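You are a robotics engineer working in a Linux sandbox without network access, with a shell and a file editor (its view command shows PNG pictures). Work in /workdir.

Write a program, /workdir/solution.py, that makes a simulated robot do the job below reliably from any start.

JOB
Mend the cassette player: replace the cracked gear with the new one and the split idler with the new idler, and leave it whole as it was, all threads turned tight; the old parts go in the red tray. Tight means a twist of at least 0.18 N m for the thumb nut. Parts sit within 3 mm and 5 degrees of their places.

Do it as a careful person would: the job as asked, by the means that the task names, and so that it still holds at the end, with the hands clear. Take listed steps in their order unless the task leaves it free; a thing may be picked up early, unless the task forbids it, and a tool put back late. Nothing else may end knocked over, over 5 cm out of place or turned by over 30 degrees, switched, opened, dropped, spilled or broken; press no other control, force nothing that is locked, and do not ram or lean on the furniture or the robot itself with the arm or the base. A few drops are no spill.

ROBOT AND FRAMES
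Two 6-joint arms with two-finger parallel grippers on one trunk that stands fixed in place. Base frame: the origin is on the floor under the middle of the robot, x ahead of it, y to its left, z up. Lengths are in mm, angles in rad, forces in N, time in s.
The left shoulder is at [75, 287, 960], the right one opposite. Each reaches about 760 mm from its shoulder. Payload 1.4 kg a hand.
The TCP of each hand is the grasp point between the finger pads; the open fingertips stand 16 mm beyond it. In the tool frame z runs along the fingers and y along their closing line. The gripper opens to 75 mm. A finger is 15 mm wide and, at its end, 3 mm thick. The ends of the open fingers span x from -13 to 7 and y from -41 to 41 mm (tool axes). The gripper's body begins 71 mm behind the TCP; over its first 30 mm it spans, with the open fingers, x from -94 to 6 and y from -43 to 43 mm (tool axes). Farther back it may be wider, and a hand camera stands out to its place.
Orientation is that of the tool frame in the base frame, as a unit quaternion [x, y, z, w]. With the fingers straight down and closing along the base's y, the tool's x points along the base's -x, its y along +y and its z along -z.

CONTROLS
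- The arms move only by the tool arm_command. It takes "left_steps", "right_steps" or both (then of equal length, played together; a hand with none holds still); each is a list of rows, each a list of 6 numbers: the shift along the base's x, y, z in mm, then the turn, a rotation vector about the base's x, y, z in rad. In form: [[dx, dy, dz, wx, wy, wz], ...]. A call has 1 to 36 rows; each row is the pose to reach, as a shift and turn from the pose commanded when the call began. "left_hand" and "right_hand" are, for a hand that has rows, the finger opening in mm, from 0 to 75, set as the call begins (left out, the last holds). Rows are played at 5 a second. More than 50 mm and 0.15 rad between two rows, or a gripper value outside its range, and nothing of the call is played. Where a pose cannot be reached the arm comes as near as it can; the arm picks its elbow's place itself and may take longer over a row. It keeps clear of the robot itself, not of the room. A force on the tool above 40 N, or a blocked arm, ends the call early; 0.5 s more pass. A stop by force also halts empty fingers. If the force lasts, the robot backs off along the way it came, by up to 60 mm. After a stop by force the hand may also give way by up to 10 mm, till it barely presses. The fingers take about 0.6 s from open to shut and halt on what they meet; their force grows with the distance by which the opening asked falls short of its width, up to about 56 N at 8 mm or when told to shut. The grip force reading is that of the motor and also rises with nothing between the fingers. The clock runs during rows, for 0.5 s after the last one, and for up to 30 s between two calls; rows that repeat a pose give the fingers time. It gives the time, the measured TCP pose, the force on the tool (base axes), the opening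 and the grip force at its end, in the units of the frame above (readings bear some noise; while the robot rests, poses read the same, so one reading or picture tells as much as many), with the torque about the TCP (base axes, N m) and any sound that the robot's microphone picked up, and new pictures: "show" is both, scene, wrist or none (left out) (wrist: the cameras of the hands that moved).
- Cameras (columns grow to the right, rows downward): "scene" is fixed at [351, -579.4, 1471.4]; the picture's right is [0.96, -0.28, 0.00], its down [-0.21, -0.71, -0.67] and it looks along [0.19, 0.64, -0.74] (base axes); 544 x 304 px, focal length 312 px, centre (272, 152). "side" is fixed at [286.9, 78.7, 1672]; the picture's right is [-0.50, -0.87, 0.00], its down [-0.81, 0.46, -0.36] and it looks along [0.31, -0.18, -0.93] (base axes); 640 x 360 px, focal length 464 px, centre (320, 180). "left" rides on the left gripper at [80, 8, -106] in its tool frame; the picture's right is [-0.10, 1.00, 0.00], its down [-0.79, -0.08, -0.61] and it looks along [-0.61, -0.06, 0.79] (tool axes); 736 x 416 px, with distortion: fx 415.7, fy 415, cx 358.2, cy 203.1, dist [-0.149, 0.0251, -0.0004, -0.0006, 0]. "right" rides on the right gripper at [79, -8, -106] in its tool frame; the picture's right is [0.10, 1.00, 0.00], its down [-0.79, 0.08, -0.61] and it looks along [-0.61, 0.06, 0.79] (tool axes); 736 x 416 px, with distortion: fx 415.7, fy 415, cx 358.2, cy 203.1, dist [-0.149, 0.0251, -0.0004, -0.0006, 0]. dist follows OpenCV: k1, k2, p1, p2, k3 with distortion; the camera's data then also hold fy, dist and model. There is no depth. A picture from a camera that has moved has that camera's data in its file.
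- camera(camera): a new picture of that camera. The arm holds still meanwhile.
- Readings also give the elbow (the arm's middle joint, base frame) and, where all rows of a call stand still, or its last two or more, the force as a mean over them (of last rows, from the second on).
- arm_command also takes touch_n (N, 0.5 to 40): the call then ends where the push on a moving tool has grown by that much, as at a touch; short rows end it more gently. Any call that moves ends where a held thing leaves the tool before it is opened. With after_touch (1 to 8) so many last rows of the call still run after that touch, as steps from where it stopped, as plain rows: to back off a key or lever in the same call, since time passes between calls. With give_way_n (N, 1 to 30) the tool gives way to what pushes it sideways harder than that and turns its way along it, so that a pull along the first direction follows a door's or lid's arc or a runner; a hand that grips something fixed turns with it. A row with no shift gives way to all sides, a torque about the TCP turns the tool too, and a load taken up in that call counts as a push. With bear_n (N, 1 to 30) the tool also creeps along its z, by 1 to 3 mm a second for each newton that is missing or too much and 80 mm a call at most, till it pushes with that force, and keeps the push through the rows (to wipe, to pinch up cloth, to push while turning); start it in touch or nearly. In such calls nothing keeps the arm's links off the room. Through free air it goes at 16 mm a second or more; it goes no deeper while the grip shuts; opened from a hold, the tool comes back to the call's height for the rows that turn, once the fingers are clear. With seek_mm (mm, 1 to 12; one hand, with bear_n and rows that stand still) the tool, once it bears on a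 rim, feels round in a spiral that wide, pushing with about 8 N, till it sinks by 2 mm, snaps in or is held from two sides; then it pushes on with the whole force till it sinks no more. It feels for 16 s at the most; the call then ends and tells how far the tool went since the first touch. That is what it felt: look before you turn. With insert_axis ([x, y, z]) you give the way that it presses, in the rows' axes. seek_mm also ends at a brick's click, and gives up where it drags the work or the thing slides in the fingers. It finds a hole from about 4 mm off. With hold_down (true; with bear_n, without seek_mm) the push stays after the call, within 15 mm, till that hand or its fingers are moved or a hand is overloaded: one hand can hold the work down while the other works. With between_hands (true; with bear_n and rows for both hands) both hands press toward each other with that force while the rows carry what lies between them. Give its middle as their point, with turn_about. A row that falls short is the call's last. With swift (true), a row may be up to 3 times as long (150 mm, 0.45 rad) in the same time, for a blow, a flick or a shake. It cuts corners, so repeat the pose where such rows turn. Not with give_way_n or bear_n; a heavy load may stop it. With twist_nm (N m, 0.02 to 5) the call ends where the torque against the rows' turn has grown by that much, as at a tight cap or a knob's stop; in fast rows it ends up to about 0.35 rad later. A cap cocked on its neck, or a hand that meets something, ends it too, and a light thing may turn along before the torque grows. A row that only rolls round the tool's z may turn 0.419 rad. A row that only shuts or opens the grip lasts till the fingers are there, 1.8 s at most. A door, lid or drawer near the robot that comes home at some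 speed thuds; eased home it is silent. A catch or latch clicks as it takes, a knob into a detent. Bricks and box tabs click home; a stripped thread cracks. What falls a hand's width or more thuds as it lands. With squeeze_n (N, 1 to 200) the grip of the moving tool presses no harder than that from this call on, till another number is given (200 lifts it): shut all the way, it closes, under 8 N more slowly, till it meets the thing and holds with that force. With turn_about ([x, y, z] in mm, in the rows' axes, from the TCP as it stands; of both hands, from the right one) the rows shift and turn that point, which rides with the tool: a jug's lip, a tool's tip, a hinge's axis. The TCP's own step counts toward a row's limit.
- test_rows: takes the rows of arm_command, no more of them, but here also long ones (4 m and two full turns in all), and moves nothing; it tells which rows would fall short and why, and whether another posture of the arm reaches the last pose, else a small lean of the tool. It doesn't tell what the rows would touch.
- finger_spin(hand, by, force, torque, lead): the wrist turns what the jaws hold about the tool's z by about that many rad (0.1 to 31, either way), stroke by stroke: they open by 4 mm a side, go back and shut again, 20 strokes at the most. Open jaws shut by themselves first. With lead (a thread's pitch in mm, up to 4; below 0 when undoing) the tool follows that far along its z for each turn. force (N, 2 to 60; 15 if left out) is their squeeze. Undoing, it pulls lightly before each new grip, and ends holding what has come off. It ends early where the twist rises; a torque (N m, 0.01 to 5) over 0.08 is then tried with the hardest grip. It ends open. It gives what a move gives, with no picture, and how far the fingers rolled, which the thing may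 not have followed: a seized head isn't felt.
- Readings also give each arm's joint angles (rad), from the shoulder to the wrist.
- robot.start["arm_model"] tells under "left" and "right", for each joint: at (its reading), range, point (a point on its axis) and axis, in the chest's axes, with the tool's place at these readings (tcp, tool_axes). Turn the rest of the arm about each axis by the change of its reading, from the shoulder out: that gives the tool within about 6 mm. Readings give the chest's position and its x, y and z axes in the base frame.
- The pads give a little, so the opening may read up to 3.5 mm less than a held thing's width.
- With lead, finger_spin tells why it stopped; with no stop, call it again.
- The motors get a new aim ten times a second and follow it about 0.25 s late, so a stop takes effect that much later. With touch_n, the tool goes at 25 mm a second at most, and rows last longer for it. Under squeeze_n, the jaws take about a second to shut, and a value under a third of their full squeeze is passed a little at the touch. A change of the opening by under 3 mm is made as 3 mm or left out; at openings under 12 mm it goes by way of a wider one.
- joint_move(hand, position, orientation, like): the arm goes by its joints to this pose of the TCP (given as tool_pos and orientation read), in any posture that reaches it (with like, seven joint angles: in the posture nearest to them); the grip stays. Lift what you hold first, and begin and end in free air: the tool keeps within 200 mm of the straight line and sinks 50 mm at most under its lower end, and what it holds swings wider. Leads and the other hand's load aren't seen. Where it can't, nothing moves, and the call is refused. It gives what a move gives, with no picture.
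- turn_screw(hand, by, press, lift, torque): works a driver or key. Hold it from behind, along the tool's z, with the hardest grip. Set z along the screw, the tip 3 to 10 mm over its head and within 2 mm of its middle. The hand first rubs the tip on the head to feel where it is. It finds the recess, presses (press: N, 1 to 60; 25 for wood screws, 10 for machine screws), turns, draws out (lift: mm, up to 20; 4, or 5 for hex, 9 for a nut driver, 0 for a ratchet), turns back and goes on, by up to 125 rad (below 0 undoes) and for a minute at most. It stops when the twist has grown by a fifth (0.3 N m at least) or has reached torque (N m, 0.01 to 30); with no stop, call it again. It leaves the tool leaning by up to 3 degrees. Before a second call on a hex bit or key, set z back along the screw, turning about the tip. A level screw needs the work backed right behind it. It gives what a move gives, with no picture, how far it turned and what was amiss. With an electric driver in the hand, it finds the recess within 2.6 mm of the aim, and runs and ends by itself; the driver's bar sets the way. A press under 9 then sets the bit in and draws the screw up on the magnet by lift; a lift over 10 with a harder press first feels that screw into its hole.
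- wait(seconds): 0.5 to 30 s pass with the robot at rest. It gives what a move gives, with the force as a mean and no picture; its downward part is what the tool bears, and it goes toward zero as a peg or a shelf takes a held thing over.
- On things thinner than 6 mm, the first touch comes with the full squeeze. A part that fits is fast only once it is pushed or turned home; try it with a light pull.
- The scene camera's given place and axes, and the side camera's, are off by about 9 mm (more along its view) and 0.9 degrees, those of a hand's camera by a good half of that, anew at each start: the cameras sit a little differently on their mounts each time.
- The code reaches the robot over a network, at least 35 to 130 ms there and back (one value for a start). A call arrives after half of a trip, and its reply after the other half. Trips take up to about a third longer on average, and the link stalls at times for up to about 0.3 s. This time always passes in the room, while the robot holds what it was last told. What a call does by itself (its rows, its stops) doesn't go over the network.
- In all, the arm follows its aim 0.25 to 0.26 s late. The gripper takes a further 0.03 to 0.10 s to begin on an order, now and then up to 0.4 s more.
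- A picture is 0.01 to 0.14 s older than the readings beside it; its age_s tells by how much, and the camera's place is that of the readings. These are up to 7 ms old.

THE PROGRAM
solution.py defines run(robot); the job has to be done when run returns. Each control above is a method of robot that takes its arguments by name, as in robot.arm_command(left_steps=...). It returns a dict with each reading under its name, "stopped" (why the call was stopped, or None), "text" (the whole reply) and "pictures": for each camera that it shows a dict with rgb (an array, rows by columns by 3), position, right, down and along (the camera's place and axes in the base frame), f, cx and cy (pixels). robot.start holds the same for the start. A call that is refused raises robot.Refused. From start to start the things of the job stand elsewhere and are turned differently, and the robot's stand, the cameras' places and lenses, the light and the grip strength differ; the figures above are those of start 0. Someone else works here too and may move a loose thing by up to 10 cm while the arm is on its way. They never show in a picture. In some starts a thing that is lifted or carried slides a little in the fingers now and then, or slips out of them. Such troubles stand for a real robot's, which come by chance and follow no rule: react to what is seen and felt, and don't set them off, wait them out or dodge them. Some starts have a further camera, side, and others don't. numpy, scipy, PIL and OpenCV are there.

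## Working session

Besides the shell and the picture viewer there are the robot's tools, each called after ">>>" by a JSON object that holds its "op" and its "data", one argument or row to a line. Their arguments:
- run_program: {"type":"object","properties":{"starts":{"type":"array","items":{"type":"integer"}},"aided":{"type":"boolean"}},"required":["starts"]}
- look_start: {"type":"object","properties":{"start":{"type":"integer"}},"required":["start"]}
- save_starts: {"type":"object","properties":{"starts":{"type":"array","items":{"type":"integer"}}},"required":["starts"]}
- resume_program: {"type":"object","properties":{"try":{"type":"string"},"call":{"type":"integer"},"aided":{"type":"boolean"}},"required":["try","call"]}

Start 0 reads:
t: 0.0
left_tool_pos: [261.4, 83.7, 1009.2]
left_orientation: [0.001, 1.0, -0.001, 0.003]
left_contact_force: [0.0, 0.3, -0.2]
left_ft_torque: [0.01, -0.01, -0.01]
left_grip_width: 75.0
left_gripper_force: 0.1
left_joint angles: [0.724, 0.211, 0.0, 1.475, 1.45, 1.574, 0.724]
left_elbow: [116.0, 249.8, 1218.0]
right_tool_pos: [286.3, -172.3, 998.8]
right_orientation: [0.002, 1.0, 0.004, 0.001]
right_contact_force: [-0.2, -0.6, 0.4]
right_ft_torque: [0.05, -0.02, 0.02]
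right_grip_width: 75.0
right_gripper_force: 0.0
right_joint angles: [0.438, 0.099, 0.0, 1.646, 1.391, 1.564, 0.44]
right_elbow: [102.0, -280.0, 1222.9]
chest position: [-0.2, -0.1, 960.2]
chest axes: [[1.0, -0.0004, 0.0], [0.0004, 1.0, 0.0], [0.0, 0.0, 1.0]]
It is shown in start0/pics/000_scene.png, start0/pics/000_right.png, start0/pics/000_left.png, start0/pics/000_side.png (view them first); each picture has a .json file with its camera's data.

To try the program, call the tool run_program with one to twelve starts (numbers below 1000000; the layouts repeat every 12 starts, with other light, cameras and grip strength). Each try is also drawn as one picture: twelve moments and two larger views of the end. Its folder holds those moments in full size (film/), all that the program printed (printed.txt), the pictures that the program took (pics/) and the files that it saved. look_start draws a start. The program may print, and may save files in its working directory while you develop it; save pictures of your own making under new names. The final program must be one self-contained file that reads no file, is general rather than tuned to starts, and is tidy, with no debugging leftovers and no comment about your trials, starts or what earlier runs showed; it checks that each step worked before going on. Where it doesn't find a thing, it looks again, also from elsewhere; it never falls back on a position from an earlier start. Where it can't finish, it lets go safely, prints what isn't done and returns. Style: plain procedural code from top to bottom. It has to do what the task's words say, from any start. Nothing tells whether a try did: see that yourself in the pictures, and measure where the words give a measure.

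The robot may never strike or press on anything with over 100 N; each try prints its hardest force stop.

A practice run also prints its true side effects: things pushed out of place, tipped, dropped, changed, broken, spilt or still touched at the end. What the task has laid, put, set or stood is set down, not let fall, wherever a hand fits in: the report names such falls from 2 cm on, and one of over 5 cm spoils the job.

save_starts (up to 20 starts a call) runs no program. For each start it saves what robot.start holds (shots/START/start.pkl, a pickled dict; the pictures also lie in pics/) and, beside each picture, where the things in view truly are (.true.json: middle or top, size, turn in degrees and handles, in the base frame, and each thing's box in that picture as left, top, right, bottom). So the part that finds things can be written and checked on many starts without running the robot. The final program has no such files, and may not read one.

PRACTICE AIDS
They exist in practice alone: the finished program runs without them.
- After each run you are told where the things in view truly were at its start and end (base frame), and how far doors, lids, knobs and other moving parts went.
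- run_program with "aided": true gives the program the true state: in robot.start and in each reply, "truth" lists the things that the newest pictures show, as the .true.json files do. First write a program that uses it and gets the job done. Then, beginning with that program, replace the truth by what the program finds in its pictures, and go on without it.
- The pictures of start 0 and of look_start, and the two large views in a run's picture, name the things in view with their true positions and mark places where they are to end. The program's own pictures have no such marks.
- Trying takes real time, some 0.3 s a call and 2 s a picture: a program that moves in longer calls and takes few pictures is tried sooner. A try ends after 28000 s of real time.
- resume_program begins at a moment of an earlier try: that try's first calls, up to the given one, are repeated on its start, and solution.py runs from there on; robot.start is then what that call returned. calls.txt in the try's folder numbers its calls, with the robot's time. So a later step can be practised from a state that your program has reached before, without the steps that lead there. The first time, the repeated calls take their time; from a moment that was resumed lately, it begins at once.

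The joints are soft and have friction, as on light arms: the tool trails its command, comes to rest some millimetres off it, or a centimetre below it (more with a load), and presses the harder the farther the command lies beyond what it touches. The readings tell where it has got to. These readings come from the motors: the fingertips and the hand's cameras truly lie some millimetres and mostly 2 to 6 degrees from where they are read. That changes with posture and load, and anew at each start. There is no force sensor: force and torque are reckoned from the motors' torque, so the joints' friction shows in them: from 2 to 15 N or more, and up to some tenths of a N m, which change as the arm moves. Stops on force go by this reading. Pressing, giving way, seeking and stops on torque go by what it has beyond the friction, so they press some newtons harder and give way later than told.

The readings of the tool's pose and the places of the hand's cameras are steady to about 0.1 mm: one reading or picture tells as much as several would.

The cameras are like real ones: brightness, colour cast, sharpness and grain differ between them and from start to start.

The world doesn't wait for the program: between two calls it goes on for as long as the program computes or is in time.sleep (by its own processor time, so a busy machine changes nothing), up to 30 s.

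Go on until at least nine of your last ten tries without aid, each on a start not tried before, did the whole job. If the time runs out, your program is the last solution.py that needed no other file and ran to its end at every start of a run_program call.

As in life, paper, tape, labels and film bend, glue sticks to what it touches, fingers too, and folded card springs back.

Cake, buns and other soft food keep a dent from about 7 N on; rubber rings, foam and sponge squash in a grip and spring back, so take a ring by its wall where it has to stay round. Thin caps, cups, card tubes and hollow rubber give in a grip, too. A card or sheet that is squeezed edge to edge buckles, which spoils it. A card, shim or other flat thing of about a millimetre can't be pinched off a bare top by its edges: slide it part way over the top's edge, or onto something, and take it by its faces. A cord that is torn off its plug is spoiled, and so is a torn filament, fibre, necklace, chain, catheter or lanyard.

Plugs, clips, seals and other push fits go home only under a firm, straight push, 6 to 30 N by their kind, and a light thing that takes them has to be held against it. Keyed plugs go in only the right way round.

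```bash
cd /workdir; ls -laR . | head -50; cat start0/pics/*.json; nproc; free -g; python3 -V; pip list 2>/dev/null | head -50
```

```text
.:
total 16
drwxr-xr-x  4 agent agent 4096 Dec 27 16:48 .
drwxr-xr-x 22 root  root  4096 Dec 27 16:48 ..
drwxr-xr-x  2 agent agent 4096 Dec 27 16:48 pics
drwxr-xr-x  3 agent agent 4096 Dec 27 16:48 start0

./pics:
total 8
drwxr-xr-x 2 agent agent 4096 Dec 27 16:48 .
drwxr-xr-x 4 agent agent 4096 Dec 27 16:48 ..

./start0:
total 12
drwxr-xr-x 3 agent agent 4096 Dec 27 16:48 .
drwxr-xr-x 4 agent agent 4096 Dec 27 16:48 ..
drwxr-xr-x 2 agent agent 4096 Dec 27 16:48 pics

./start0/pics:
total 1736
drwxr-xr-x 2 agent agent   4096 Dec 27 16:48 .
drwxr-xr-x 3 agent agent   4096 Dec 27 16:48 ..
-rw-r--r-- 1 agent agent    276 Jan  1  1970 000_left.json
-rw-r--r-- 1 agent agent 491763 Jan  1  1970 000_left.png
-rw-r--r-- 1 agent agent    275 Jan  1  1970 000_right.json
-rw-r--r-- 1 agent agent 467245 Jan  1  1970 000_right.png
-rw-r--r-- 1 agent agent    196 Jan  1  1970 000_scene.json
-rw-r--r-- 1 agent agent 343170 Jan  1  1970 000_scene.png
-rw-r--r-- 1 agent agent    196 Jan  1  1970 000_side.json
-rw-r--r-- 1 agent agent 439917 Jan  1  1970 000_side.png
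{"position": [180.1, 91.7, 1114.3], "right": [0.0979, 0.9951, -0.0013], "down": [0.7827, -0.0762, 0.6176], "along": [0.6146, -0.0615, -0.7864], "f": 415.7, "cx": 358.2, "cy": 203.1, "fy": 415.0, "dist": [-0.149, 0.0251, -0.0004, -0.0006, 0], "model": "radial", "age_s": 0.037}{"position": [206.7, -180.8, 1105.3], "right": [-0.0956, 0.9954, 0.0069], "down": [0.7867, 0.0713, 0.6131], "along": [0.6098, 0.064, -0.7899], "f": 415.7, "cx": 358.2, "cy": 203.1, "fy": 415.0, "dist": [-0.149, 0.0251, -0.0004, -0.0006, 0], "model": "radial", "age_s": 0.049}{"position": [351.0, -579.4, 1471.4], "right": [0.9588, -0.284, 0.0], "down": [-0.2113, -0.7136, -0.6679], "along": [0.1897, 0.6404, -0.7442], "f": 312.0, "cx": 272.0, "cy": 152.0, "age_s": 0.031}{"position": [286.9, 78.7, 1672.0], "right": [-0.4952, -0.8688, 0.0], "down": [-0.8102, 0.4618, -0.3612], "along": [0.3138, -0.1788, -0.9325], "f": 463.7, "cx": 320.0, "cy": 180.0, "age_s": 0.039}2
               total        used        free      shared  buff/cache   available
Mem:               3           0           3           0           0           3
Swap:              0           0           0
Python 3.13.15
```

View /workdir/start0/pics/000_scene.png

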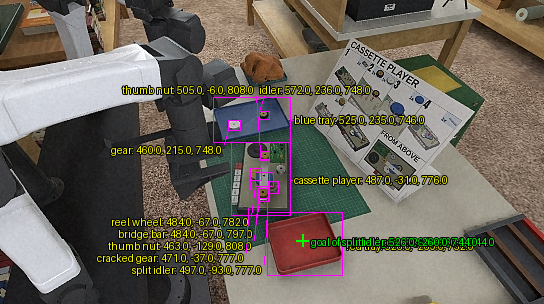

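View /workdir/start0/pics/000_right.png

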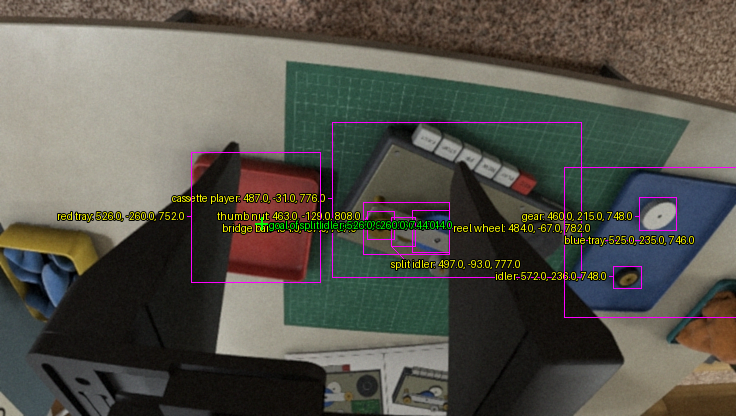

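View /workdir/start0/pics/000_left.png

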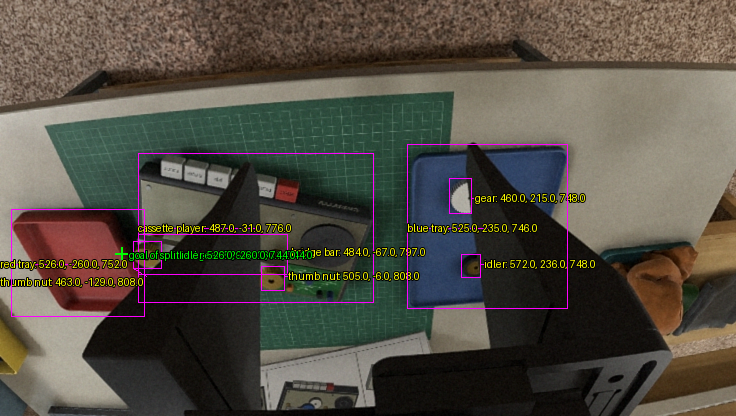

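View /workdir/start0/pics/000_side.png

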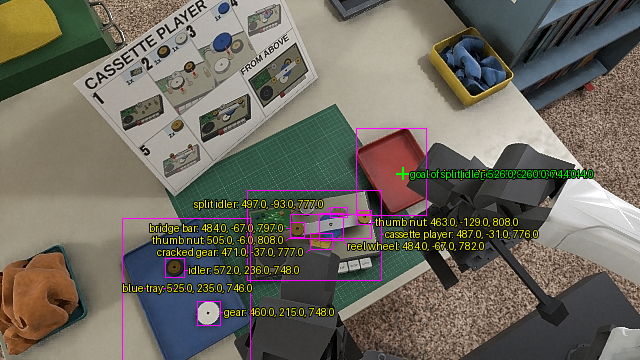

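>>> {"op": "save_starts", "data": {
  "starts": [0,1,2,3,4,5,6,7,8,9,10,11]
}}

```text
shots/0: start.pkl, pics/000_scene.true.json, pics/000_right.true.json, pics/000_left.true.json, pics/000_side.true.json
shots/1: start.pkl, pics/000_scene.true.json, pics/000_right.true.json, pics/000_left.true.json, pics/000_side.true.json
shots/2: start.pkl, pics/000_scene.true.json, pics/000_right.true.json, pics/000_left.true.json, pics/000_side.true.json
shots/3: start.pkl, pics/000_scene.true.json, pics/000_right.true.json, pics/000_left.true.json, pics/000_side.true.json
shots/4: start.pkl, pics/000_scene.true.json, pics/000_right.true.json, pics/000_left.true.json, pics/000_side.true.json
shots/5: start.pkl, pics/000_scene.true.json, pics/000_right.true.json, pics/000_left.true.json, pics/000_side.true.json
shots/6: start.pkl, pics/000_scene.true.json, pics/000_right.true.json, pics/000_left.true.json, pics/000_side.true.json
shots/7: start.pkl, pics/000_scene.true.json, pics/000_right.true.json, pics/000_left.true.json, pics/000_side.true.json
shots/8: start.pkl, pics/000_scene.true.json, pics/000_right.true.json, pics/000_left.true.json, pics/000_side.true.json
shots/9: start.pkl, pics/000_scene.true.json, pics/000_right.true.json, pics/000_left.true.json, pics/000_side.true.json
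shots/10: start.pkl, pics/000_scene.true.json, pics/000_right.true.json, pics/000_left.true.json, pics/000_side.true.json
shots/11: start.pkl, pics/000_scene.true.json, pics/000_right.true.json, pics/000_left.true.json, pics/000_side.true.json
```

```bash
cd /workdir; ls shots/0 shots/0/pics; cat shots/0/pics/000_side.true.json; echo; python3 -c "
import pickle,numpy as np
s=pickle.load(open('shots/0/start.pkl','rb'))
for k,v in s.items():
    if k=='pictures':
        for c,p in v.items(): print(c,{a:(b if a!='rgb' else b.shape) for a,b in p.items()})
    else: print(k,':',v)
import cv2,scipy;print(cv2.__version__,scipy.__version__,np.__version__)
"; python3 -c "import matplotlib" ; python3 -c "import numba"; python3 -c "import sklearn"; python3 -c "import torch"; which gcc g++
```

```text
shots/0:
pics
start.pkl

shots/0/pics:
000_left.json
000_left.png
000_left.true.json
000_right.json
000_right.png
000_right.true.json
000_scene.json
000_scene.png
000_scene.true.json
000_side.json
000_side.png
000_side.true.json
{"time_s": 0.0, "things": [{"name": "cassette player", "centre": [487.0, -31.0, 776.0], "size": [250.0, 158.0, 72.0], "yaw": -109.0, "tilt": 0, "foot_top_z": [740.0, 811.0], "box": [247, 190, 381, 280]}, {"name": "gear", "centre": [460.0, 215.0, 748.0], "size": [42.0, 42.0, 9.0], "yaw": -90.0, "tilt": 0, "foot_top_z": [744.0, 753.0], "box": [197, 301, 220, 325]}, {"name": "idler", "centre": [572.0, 236.0, 748.0], "size": [35.0, 35.0, 9.0], "yaw": 14.0, "tilt": 0, "foot_top_z": [744.0, 753.0], "box": [165, 258, 184, 277]}, {"name": "reel wheel", "centre": [484.0, -67.0, 782.0], "size": [50.0, 50.0, 19.0], "yaw": -109.0, "tilt": 0, "foot_top_z": [773.0, 792.0], "box": [319, 213, 343, 240]}, {"name": "bridge bar", "centre": [484.0, -67.0, 797.0], "size": [156.0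, 22.0, 8.0], "yaw": -109.0, "tilt": 0, "foot_top_z": [793.0, 801.0], "box": [290, 214, 371, 238]}, {"name": "thumb nut", "centre": [505.0, -6.0, 808.0], "size": [25.0, 25.0, 14.0], "yaw": -109.0, "tilt": 0, "foot_top_z": [801.0, 815.0], "box": [290, 222, 304, 237]}, {"name": "thumb nut", "centre": [463.0, -129.0, 808.0], "size": [25.0, 25.0, 14.0], "yaw": -109.0, "tilt": 0, "foot_top_z": [801.0, 815.0], "box": [357, 210, 371, 224]}, {"name": "cracked gear", "centre": [471.0, -37.0, 777.0], "size": [42.0, 42.0, 9.0], "yaw": -109.0, "tilt": 0, "foot_top_z": [773.0, 782.0], "box": [310, 233, 332, 249]}, {"name": "split idler", "centre": [497.0, -93.0, 777.0], "size": [35.0, 35.0, 9.0], "yaw": -109.0, "tilt": 0, "foot_top_z": [773.0, 782.0], "box": [330, 207, 347, 217]}, {"name": "deck scrap", "top": [526.0, -260.0, 744.0], "size": [124.0, 154.0], "yaw": -93.0}, {"name": "red tray", "centre": [526.0, -260.0, 752.0], "size": [130.0, 160.0, 25.0], "yaw": -93.0, "tilt": 0, "foot_top_z": [740.0, 765.0], "box": [356, 128, 426, 215]}, {"name": "blue tray", "centre": [525.0, 235.0, 746.0], "size": [170.0, 240.0, 12.0], "yaw": -90.0, "tilt": 0, "foot_top_z": [740.0, 752.0], "box": [122, 218, 250, 360]}]}
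stopped : None
text : t: 0.0
left_tool_pos: [261.4, 83.7, 1009.2]
left_orientation: [0.001, 1.0, -0.001, 0.003]
left_contact_force: [0.0, 0.3, -0.2]
left_ft_torque: [0.01, -0.01, -0.01]
left_grip_width: 75.0
left_gripper_force: 0.1
left_joint angles: [0.724, 0.211, 0.0, 1.475, 1.45, 1.574, 0.724]
left_elbow: [116.0, 249.8, 1218.0]
right_tool_pos: [286.3, -172.3, 998.8]
right_orientation: [0.002, 1.0, 0.004, 0.001]
right_contact_force: [-0.2, -0.6, 0.4]
right_ft_torque: [0.05, -0.02, 0.02]
right_grip_width: 75.0
right_gripper_force: 0.0
right_joint angles: [0.438, 0.099, 0.0, 1.646, 1.391, 1.564, 0.44]
right_elbow: [102.0, -280.0, 1222.9]
chest position: [-0.2, -0.1, 960.2]
chest axes: [[1.0, -0.0004, 0.0], [0.0004, 1.0, 0.0], [0.0, 0.0, 1.0]]
t : 0.0
left_tool_pos : [261.4, 83.7, 1009.2]
left_orientation : [0.001, 1.0, -0.001, 0.003]
left_contact_force : [0.0, 0.3, -0.2]
left_ft_torque : [0.01, -0.01, -0.01]
left_grip_width : 75.0
left_gripper_force : 0.1
left_joint angles : [0.724, 0.211, 0.0, 1.475, 1.45, 1.574, 0.724]
left_elbow : [116.0, 249.8, 1218.0]
right_tool_pos : [286.3, -172.3, 998.8]
right_orientation : [0.002, 1.0, 0.004, 0.001]
right_contact_force : [-0.2, -0.6, 0.4]
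right_ft_torque : [0.05, -0.02, 0.02]
right_grip_width : 75.0
right_gripper_force : 0.0
right_joint angles : [0.438, 0.099, 0.0, 1.646, 1.391, 1.564, 0.44]
right_elbow : [102.0, -280.0, 1222.9]
chest position : [-0.2, -0.1, 960.2]
chest axes : [[1.0, -0.0004, 0.0], [0.0004, 1.0, 0.0], [0.0, 0.0, 1.0]]
scene {'position': array([ 351. , -579.4, 1471.4]), 'right': array([ 0.9588, -0.284 ,  0.    ]), 'down': array([-0.2113, -0.7136, -0.6679]), 'along': array([ 0.1897,  0.6404, -0.7442]), 'f': 312.0, 'cx': 272.0, 'cy': 152.0, 'age_s': 0.031, 'rgb': (304, 544, 3)}
right {'position': array([ 206.7, -180.8, 1105.3]), 'right': array([-0.0956,  0.9954,  0.0069]), 'down': array([0.7867, 0.0713, 0.6131]), 'along': array([ 0.6098,  0.064 , -0.7899]), 'f': 415.7, 'cx': 358.2, 'cy': 203.1, 'fy': 415.0, 'dist': array([-0.149 ,  0.0251, -0.0004, -0.0006,  0.    ]), 'model': 'radial', 'age_s': 0.049, 'rgb': (416, 736, 3)}
left {'position': array([ 180.1,   91.7, 1114.3]), 'right': array([ 0.0979,  0.9951, -0.0013]), 'down': array([ 0.7827, -0.0762,  0.6176]), 'along': array([ 0.6146, -0.0615, -0.7864]), 'f': 415.7, 'cx': 358.2, 'cy': 203.1, 'fy': 415.0, 'dist': array([-0.149 ,  0.0251, -0.0004, -0.0006,  0.    ]), 'model': 'radial', 'age_s': 0.037, 'rgb': (416, 736, 3)}
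side {'position': array([ 286.9,   78.7, 1672. ]), 'right': array([-0.4952, -0.8688,  0.    ]), 'down': array([-0.8102,  0.4618, -0.3612]), 'along': array([ 0.3138, -0.1788, -0.9325]), 'f': 463.7, 'cx': 320.0, 'cy': 180.0, 'age_s': 0.039, 'rgb': (360, 640, 3)}
arm_model : {'left': {'at': [0.72431, 0.21101, 0.0, 1.47463, 1.45002, 1.57481, 0.72379], 'range': [[-2.58309, 3.01942], [-1.53589, 2.05949], [0.0, 0.0], [0.03491, 3.05433], [-1.53589, 1.53589], [0.03491, 3.10669], [-2.05949, 2.05949]], 'point': [[60.0, 300.0, -40.9], [75.0, 286.7, 0.0], [75.0, 286.7, 0.0], [116.4, 250.1, 258.1], [303.8, 84.3, 289.7], [333.7, 57.8, 216.0], [304.4, 83.9, 180.4]], 'axis': [[0.0, 0.0, -1.0], [0.6627, 0.7489, 0.0], [0.0, 0.0, 0.0], [0.6627, 0.7489, 0.0], [0.6627, 0.7489, 0.0], [0.7489, -0.6627, 0.0061], [-0.0072, 0.0011, 1.0]], 'slides': [False, False, False, False, False, False, False], 'tcp': [261.3, 83.8, 49.1], 'tool_axes': [[-1.0, 0.0005, -0.0072], [0.0005, 1.0, -0.001], [0.0072, -0.0011, -1.0]]}, 'right': {'at': [0.4372, 0.09931, 0.0, 1.64637, 1.39138, 1.56416, 0.43982], 'range': [[-2.58309, 3.01942], [-1.53589, 2.05949], [0.0, 0.0], [0.03491, 3.05433], [-1.53589, 1.53589], [0.03491, 3.10669], [-2.05949, 2.05949]], 'point': [[60.0, -300.0, -40.9], [78.1, -291.5, 0.0], [78.1, -291.5, 0.0], [101.8, -280.4, 262.7], [329.8, -173.8, 279.2], [365.9, -157.0, 205.3], [330.2, -173.4, 169.9]], 'axis': [[0.0, 0.0, 1.0], [-0.4235, 0.9059, 0.0], [0.0, 0.0, 0.0], [-0.4235, 0.9059, 0.0], [-0.4235, 0.9059, 0.0], [-0.9059, -0.4235, -0.0045], [0.0013, 0.008, -1.0]], 'slides': [False, False, False, False, False, False, False], 'tcp': [286.4, -172.3, 38.8], 'tool_axes': [[-1.0, 0.0025, -0.0013], [0.0025, 1.0, 0.008], [0.0013, 0.008, -1.0]]}}
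4.12.0 1.16.1 2.3.5Traceback (most recent call last):
  File "<string>", line 1, in <module>
    import matplotlib
ModuleNotFoundError: No module named 'matplotlib'
Traceback (most recent call last):
  File "<string>", line 1, in <module>
    import numba
ModuleNotFoundError: No module named 'numba'
Traceback (most recent call last):
  File "<string>", line 1, in <module>
    import sklearn
ModuleNotFoundError: No module named 'sklearn'
Traceback (most recent call last):
  File "<string>", line 1, in <module>
    import torch
ModuleNotFoundError: No module named 'torch'
which: no gcc in (/usr/local/sbin:/usr/local/bin:/usr/sbin:/usr/bin:/sbin:/bin)
which: no g++ in (/usr/local/sbin:/usr/local/bin:/usr/sbin:/usr/bin:/sbin:/bin)
```

```bash
cd /workdir; mkdir -p v; cat > tmp1.py <<'E'
import json,glob,cv2,numpy as np
for s in range(12):
    th={}
    for f in glob.glob(f'shots/{s}/pics/*.true.json'):
        for t in json.load(open(f))['things']:
            c=t.get('centre',t.get('top'))
            th[(t['name'],tuple(c))]=t
    print('---',s, sorted(x.split('/')[-1] for x in glob.glob(f'shots/{s}/pics/*.png')))
    for (n,c),t in sorted(th.items()): print('  ',n,c,t['size'],t['yaw'],t.get('foot_top_z'))
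E
python3 tmp1.py | head -170
python3 -c "
import cv2,numpy as np
for cam in ['side','scene']:
  ims=[cv2.imread(f'shots/{s}/pics/000_{cam}.png') for s in range(12)]
  ims=[cv2.resize(i,(640,360)) for i in ims]
  cv2.imwrite(f'v/{cam}_all.png',np.vstack([np.hstack(ims[i*3:i*3+3]) for i in range(4)]))
"
```

```text
--- 0 ['000_left.png', '000_right.png', '000_scene.png', '000_side.png']
   blue tray (525.0, 235.0, 746.0) [170.0, 240.0, 12.0] -90.0 [740.0, 752.0]
   bridge bar (484.0, -67.0, 797.0) [156.0, 22.0, 8.0] -109.0 [793.0, 801.0]
   cassette player (487.0, -31.0, 776.0) [250.0, 158.0, 72.0] -109.0 [740.0, 811.0]
   cracked gear (471.0, -37.0, 777.0) [42.0, 42.0, 9.0] -109.0 [773.0, 782.0]
   deck scrap (526.0, -260.0, 744.0) [124.0, 154.0] -93.0 None
   gear (460.0, 215.0, 748.0) [42.0, 42.0, 9.0] -90.0 [744.0, 753.0]
   idler (572.0, 236.0, 748.0) [35.0, 35.0, 9.0] 14.0 [744.0, 753.0]
   red tray (526.0, -260.0, 752.0) [130.0, 160.0, 25.0] -93.0 [740.0, 765.0]
   reel wheel (484.0, -67.0, 782.0) [50.0, 50.0, 19.0] -109.0 [773.0, 792.0]
   split idler (497.0, -93.0, 777.0) [35.0, 35.0, 9.0] -109.0 [773.0, 782.0]
   thumb nut (463.0, -129.0, 808.0) [25.0, 25.0, 14.0] -109.0 [801.0, 815.0]
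   thumb nut (505.0, -6.0, 808.0) [25.0, 25.0, 14.0] -109.0 [801.0, 815.0]
--- 1 ['000_left.png', '000_right.png', '000_scene.png', '000_side.png']
   blue tray (475.0, 174.0, 746.0) [170.0, 240.0, 12.0] -90.0 [740.0, 752.0]
   bridge bar (515.0, -127.0, 797.0) [156.0, 22.0, 8.0] -146.0 [793.0, 801.0]
   cassette player (538.0, -99.0, 776.0) [250.0, 158.0, 72.0] -146.0 [740.0, 811.0]
   cracked gear (522.0, -95.0, 777.0) [42.0, 42.0, 9.0] -146.0 [773.0, 782.0]
   deck scrap (471.0, -333.0, 744.0) [124.0, 154.0] -100.0 None
   gear (410.0, 154.0, 748.0) [42.0, 42.0, 9.0] -90.0 [744.0, 753.0]
   idler (533.0, 231.0, 748.0) [35.0, 35.0, 9.0] -61.0 [744.0, 753.0]
   red tray (471.0, -333.0, 752.0) [130.0, 160.0, 25.0] -100.0 [740.0, 765.0]
   reel wheel (515.0, -127.0, 782.0) [50.0, 50.0, 19.0] -146.0 [773.0, 792.0]
   split idler (509.0, -155.0, 777.0) [35.0, 35.0, 9.0] -146.0 [773.0, 782.0]
   thumb nut (461.0, -163.0, 808.0) [25.0, 25.0, 14.0] -146.0 [801.0, 815.0]
   thumb nut (568.0, -90.0, 808.0) [25.0, 25.0, 14.0] -146.0 [801.0, 815.0]
--- 2 ['000_left.png', '000_right.png', '000_scene.png', '000_side.png']
   blue tray (525.0, 235.0, 746.0) [170.0, 240.0, 12.0] -90.0 [740.0, 752.0]
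   bridge bar (493.0, -65.0, 797.0) [156.0, 22.0, 8.0] -70.0 [793.0, 801.0]
   cassette player (473.0, -35.0, 776.0) [250.0, 158.0, 72.0] -70.0 [740.0, 811.0]
   cracked gear (464.0, -50.0, 777.0) [42.0, 42.0, 9.0] -70.0 [773.0, 782.0]
   deck scrap (531.0, -281.0, 744.0) [124.0, 154.0] -86.0 None
   gear (460.0, 215.0, 748.0) [42.0, 42.0, 9.0] -90.0 [744.0, 753.0]
   idler (572.0, 262.0, 748.0) [35.0, 35.0, 9.0] 106.0 [744.0, 753.0]
   red tray (531.0, -281.0, 752.0) [130.0, 160.0, 25.0] -86.0 [740.0, 765.0]
   reel wheel (493.0, -65.0, 782.0) [50.0, 50.0, 19.0] -70.0 [773.0, 792.0]
   split idler (519.0, -77.0, 777.0) [35.0, 35.0, 9.0] -70.0 [773.0, 782.0]
   thumb nut (471.0, -4.0, 808.0) [25.0, 25.0, 14.0] -70.0 [801.0, 815.0]
   thumb nut (516.0, -126.0, 808.0) [25.0, 25.0, 14.0] -70.0 [801.0, 815.0]
--- 3 ['000_left.png', '000_right.png', '000_scene.png', '000_side.png']
   blue tray (357.0, 228.0, 746.0) [170.0, 240.0, 12.0] -85.0 [740.0, 752.0]
   bridge bar (492.0, -68.0, 797.0) [156.0, 22.0, 8.0] -75.0 [793.0, 801.0]
   cassette player (474.0, -36.0, 776.0) [250.0, 158.0, 72.0] -75.0 [740.0, 811.0]
   cracked gear (464.0, -50.0, 777.0) [42.0, 42.0, 9.0] -75.0 [773.0, 782.0]
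   deck scrap (383.0, -267.0, 744.0) [124.0, 154.0] -93.0 None
   gear (294.0, 203.0, 748.0) [42.0, 42.0, 9.0] -85.0 [744.0, 753.0]
   idler (408.0, 216.0, 748.0) [35.0, 35.0, 9.0] -136.0 [744.0, 753.0]
   red tray (383.0, -267.0, 752.0) [130.0, 160.0, 25.0] -93.0 [740.0, 765.0]
   reel wheel (492.0, -68.0, 782.0) [50.0, 50.0, 19.0] -75.0 [773.0, 792.0]
   split idler (517.0, -83.0, 777.0) [35.0, 35.0, 9.0] -75.0 [773.0, 782.0]
   thumb nut (475.0, -5.0, 808.0) [25.0, 25.0, 14.0] -75.0 [801.0, 815.0]
   thumb nut (508.0, -131.0, 808.0) [25.0, 25.0, 14.0] -75.0 [801.0, 815.0]
--- 4 ['000_left.png', '000_right.png', '000_scene.png', '000_side.png']
   blue tray (563.0, 177.0, 746.0) [170.0, 240.0, 12.0] -86.0 [740.0, 752.0]
   bridge bar (492.0, -146.0, 797.0) [156.0, 22.0, 8.0] -93.0 [793.0, 801.0]
   cassette player (485.0, -110.0, 776.0) [250.0, 158.0, 72.0] -93.0 [740.0, 811.0]
   cracked gear (472.0, -121.0, 777.0) [42.0, 42.0, 9.0] -93.0 [773.0, 782.0]
   deck scrap (572.0, -328.0, 744.0) [124.0, 154.0] -86.0 None
   gear (499.0, 153.0, 748.0) [42.0, 42.0, 9.0] -86.0 [744.0, 753.0]
   idler (545.0, 233.0, 748.0) [35.0, 35.0, 9.0] 56.0 [744.0, 753.0]
   red tray (572.0, -328.0, 752.0) [130.0, 160.0, 25.0] -86.0 [740.0, 765.0]
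   reel wheel (492.0, -146.0, 782.0) [50.0, 50.0, 19.0] -93.0 [773.0, 792.0]
   split idler (511.0, -168.0, 777.0) [35.0, 35.0, 9.0] -93.0 [773.0, 782.0]
   thumb nut (488.0, -211.0, 808.0) [25.0, 25.0, 14.0] -93.0 [801.0, 815.0]
   thumb nut (496.0, -81.0, 808.0) [25.0, 25.0, 14.0] -93.0 [801.0, 815.0]
--- 5 ['000_left.png', '000_right.png', '000_scene.png', '000_side.png']
   blue tray (480.0, 177.0, 746.0) [170.0, 240.0, 12.0] -100.0 [740.0, 752.0]
   bridge bar (478.0, -120.0, 797.0) [156.0, 22.0, 8.0] -98.0 [793.0, 801.0]
   cassette player (474.0, -84.0, 776.0) [250.0, 158.0, 72.0] -98.0 [740.0, 811.0]
   cracked gear (460.0, -93.0, 777.0) [42.0, 42.0, 9.0] -98.0 [773.0, 782.0]
   deck scrap (544.0, -317.0, 744.0) [124.0, 154.0] -96.0 None
   gear (412.0, 168.0, 748.0) [42.0, 42.0, 9.0] -100.0 [744.0, 753.0]
   idler (470.0, 125.0, 748.0) [35.0, 35.0, 9.0] -23.0 [744.0, 753.0]
   red tray (544.0, -317.0, 752.0) [130.0, 160.0, 25.0] -96.0 [740.0, 765.0]
   reel wheel (478.0, -120.0, 782.0) [50.0, 50.0, 19.0] -98.0 [773.0, 792.0]
   split idler (495.0, -143.0, 777.0) [35.0, 35.0, 9.0] -98.0 [773.0, 782.0]
   thumb nut (469.0, -184.0, 808.0) [25.0, 25.0, 14.0] -98.0 [801.0, 815.0]
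   thumb nut (487.0, -56.0, 808.0) [25.0, 25.0, 14.0] -98.0 [801.0, 815.0]
--- 6 ['000_left.png', '000_right.png', '000_scene.png', '000_side.png']
   blue tray (525.0, 335.0, 746.0) [170.0, 240.0, 12.0] -90.0 [740.0, 752.0]
   bridge bar (552.0, 53.0, 797.0) [156.0, 22.0, 8.0] -53.0 [793.0, 801.0]
   cassette player (524.0, 75.0, 776.0) [250.0, 158.0, 72.0] -53.0 [740.0, 811.0]
   cracked gear (520.0, 59.0, 777.0) [42.0, 42.0, 9.0] -53.0 [773.0, 782.0]
   deck scrap (534.0, -183.0, 744.0) [124.0, 154.0] -85.0 None
   gear (460.0, 315.0, 748.0) [42.0, 42.0, 9.0] -90.0 [744.0, 753.0]
   idler (470.0, 384.0, 748.0) [35.0, 35.0, 9.0] 94.0 [744.0, 753.0]
   red tray (534.0, -183.0, 752.0) [130.0, 160.0, 25.0] -85.0 [740.0, 765.0]
   reel wheel (552.0, 53.0, 782.0) [50.0, 50.0, 19.0] -53.0 [773.0, 792.0]
   split idler (581.0, 48.0, 777.0) [35.0, 35.0, 9.0] -53.0 [773.0, 782.0]
   thumb nut (513.0, 105.0, 808.0) [25.0, 25.0, 14.0] -53.0 [801.0, 815.0]
   thumb nut (591.0, 0.0, 808.0) [25.0, 25.0, 14.0] -53.0 [801.0, 815.0]
--- 7 ['000_left.png', '000_right.png', '000_scene.png', '000_side.png']
   blue tray (475.0, 285.0, 746.0) [170.0, 240.0, 12.0] -90.0 [740.0, 752.0]
   bridge bar (492.0, 14.0, 797.0) [156.0, 22.0, 8.0] -96.0 [793.0, 801.0]
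   cassette player (487.0, 50.0, 776.0) [250.0, 158.0, 72.0] -96.0 [740.0, 811.0]
   cracked gear (473.0, 40.0, 777.0) [42.0, 42.0, 9.0] -96.0 [773.0, 782.0]
   deck scrap (496.0, -219.0, 744.0) [124.0, 154.0] -95.0 None
   gear (410.0, 265.0, 748.0) [42.0, 42.0, 9.0] -90.0 [744.0, 753.0]
   idler (491.0, 288.0, 748.0) [35.0, 35.0, 9.0] -20.0 [744.0, 753.0]
   red tray (496.0, -219.0, 752.0) [130.0, 160.0, 25.0] -95.0 [740.0, 765.0]
   reel wheel (492.0, 14.0, 782.0) [50.0, 50.0, 19.0] -96.0 [773.0, 792.0]
   split idler (510.0, -9.0, 777.0) [35.0, 35.0, 9.0] -96.0 [773.0, 782.0]
   thumb nut (485.0, -51.0, 808.0) [25.0, 25.0, 14.0] -96.0 [801.0, 815.0]
   thumb nut (499.0, 79.0, 808.0) [25.0, 25.0, 14.0] -96.0 [801.0, 815.0]
--- 8 ['000_left.png', '000_right.png', '000_scene.png', '000_side.png']
   blue tray (425.0, 335.0, 746.0) [170.0, 240.0, 12.0] -90.0 [740.0, 752.0]
   bridge bar (513.0, 50.0, 797.0) [156.0, 22.0, 8.0] -66.0 [793.0, 801.0]
   cassette player (491.0, 78.0, 776.0) [250.0, 158.0, 72.0] -66.0 [740.0, 811.0]
   cracked gear (483.0, 63.0, 777.0) [42.0, 42.0, 9.0] -66.0 [773.0, 782.0]
   deck scrap (422.0, -157.0, 744.0) [124.0, 154.0] -84.0 None
   gear (360.0, 315.0, 748.0) [42.0, 42.0, 9.0] -90.0 [744.0, 753.0]
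   idler (396.0, 384.0, 748.0) [35.0, 35.0, 9.0] -34.0 [744.0, 753.0]
   red tray (422.0, -157.0, 752.0) [130.0, 160.0, 25.0] -84.0 [740.0, 765.0]
   reel wheel (513.0, 50.0, 782.0) [50.0, 50.0, 19.0] -66.0 [773.0, 792.0]
   split idler (540.0, 40.0, 777.0) [35.0, 35.0, 9.0] -66.0 [773.0, 782.0]
   thumb nut (486.0, 109.0, 808.0) [25.0, 25.0, 14.0] -66.0 [801.0, 815.0]
   thumb nut (540.0, -9.0, 808.0) [25.0, 25.0, 14.0] -66.0 [801.0, 815.0]
--- 9 ['000_left.png', '000_right.png', '000_scene.png', '000_side.png']
   blue tray (575.0, 185.0, 746.0) [170.0, 240.0, 12.0] -90.0 [740.0, 752.0]
   bridge bar (513.0, -129.0, 797.0) [156.0, 22.0, 8.0] -106.0 [793.0, 801.0]
   cassette player (514.0, -93.0, 776.0) [250.0, 158.0, 72.0] -106.0 [740.0, 811.0]
   cracked gear (498.0, -100.0, 777.0) [42.0, 42.0, 9.0] -106.0 [773.0, 782.0]
   deck scrap (604.0, -331.0, 744.0) [124.0, 154.0] -79.0 None
   gear (510.0, 165.0, 748.0) [42.0, 42.0, 9.0] -90.0 [744.0, 753.0]
   idler (529.0, 235.0, 748.0) [35.0, 35.0, 9.0] 130.0 [744.0, 753.0]
   red tray (604.0, -331.0, 752.0) [130.0, 160.0, 25.0] -79.0 [740.0, 765.0]
   reel wheel (513.0, -129.0, 782.0) [50.0, 50.0, 19.0] -106.0 [773.0, 792.0]
   split idler (527.0, -154.0, 777.0) [35.0, 35.0, 9.0] -106.0 [773.0, 782.0]
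   thumb nut (495.0, -191.0, 808.0) [25.0, 25.0, 14.0] -106.0 [801.0, 815.0]
   thumb nut (530.0, -66.0, 808.0) [25.0, 25.0, 14.0] -106.0 [801.0, 815.0]
--- 10 ['000_left.png', '000_right.png', '000_scene.png', '000_side.png']
   blue tray (521.0, 173.0, 746.0) [170.0, 240.0, 12.0] -88.0 [740.0, 752.0]
   bridge bar (468.0, -131.0, 797.0) [156.0, 22.0, 8.0] -94.0 [793.0, 801.0]
   cassette player (461.0, -96.0, 776.0) [250.0, 158.0, 72.0] -94.0 [740.0, 811.0]
   cracked gear (447.0, -106.0, 777.0) [42.0, 42.0, 9.0] -94.0 [773.0, 782.0]
   deck scrap (526.0, -333.0, 744.0) [124.0, 154.0] -93.0 None
   gear (457.0, 150.0, 748.0) [42.0, 42.0, 9.0] -88.0 [744.0, 753.0]
   idler (558.0, 154.0, 748.0) [35.0, 35.0, 9.0] -137.0 [744.0, 753.0]
   red tray (526.0, -333.0, 752.0) [130.0, 160.0, 25.0] -93.0 [740.0, 765.0]
   reel wheel (468.0, -131.0, 782.0) [50.0, 50.0, 19.0] -94.0 [773.0, 792.0]
   split idler (487.0, -153.0, 777.0) [35.0, 35.0, 9.0] -94.0 [773.0, 782.0]
   thumb nut (463.0, -196.0, 808.0) [25.0, 25.0, 14.0] -94.0 [801.0, 815.0]
   thumb nut (472.0, -66.0, 808.0) [25.0, 25.0, 14.0] -94.0 [801.0, 815.0]
--- 11 ['000_left.png', '000_right.png', '000_scene.png', '000_side.png']
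   blue tray (476.0, 174.0, 746.0) [170.0, 240.0, 12.0] -96.0 [740.0, 752.0]
   bridge bar (474.0, -138.0, 797.0) [156.0, 22.0, 8.0] -88.0 [793.0, 801.0]
   cassette player (464.0, -104.0, 776.0) [250.0, 158.0, 72.0] -88.0 [740.0, 811.0]
   cracked gear (451.0, -115.0, 777.0) [42.0, 42.0, 9.0] -88.0 [773.0, 782.0]
   deck scrap (475.0, -325.0, 744.0) [124.0, 154.0] -90.0 None
   gear (410.0, 160.0, 748.0) [42.0, 42.0, 9.0] -96.0 [744.0, 753.0]
   idler (529.0, 191.0, 748.0) [35.0, 35.0, 9.0] 59.0 [744.0, 753.0]
   red tray (475.0, -325.0, 752.0) [130.0, 160.0, 25.0] -90.0 [740.0, 765.0]
   reel wheel (474.0, -138.0, 782.0) [50.0, 50.0, 19.0] -88.0 [773.0, 792.0]
   split idler (495.0, -158.0, 777.0) [35.0, 35.0, 9.0] -88.0 [773.0, 782.0]
   thumb nut (471.0, -73.0, 808.0) [25.0, 25.0, 14.0] -88.0 [801.0, 815.0]
   thumb nut (477.0, -203.0, 808.0) [25.0, 25.0, 14.0] -88.0 [801.0, 815.0]
```

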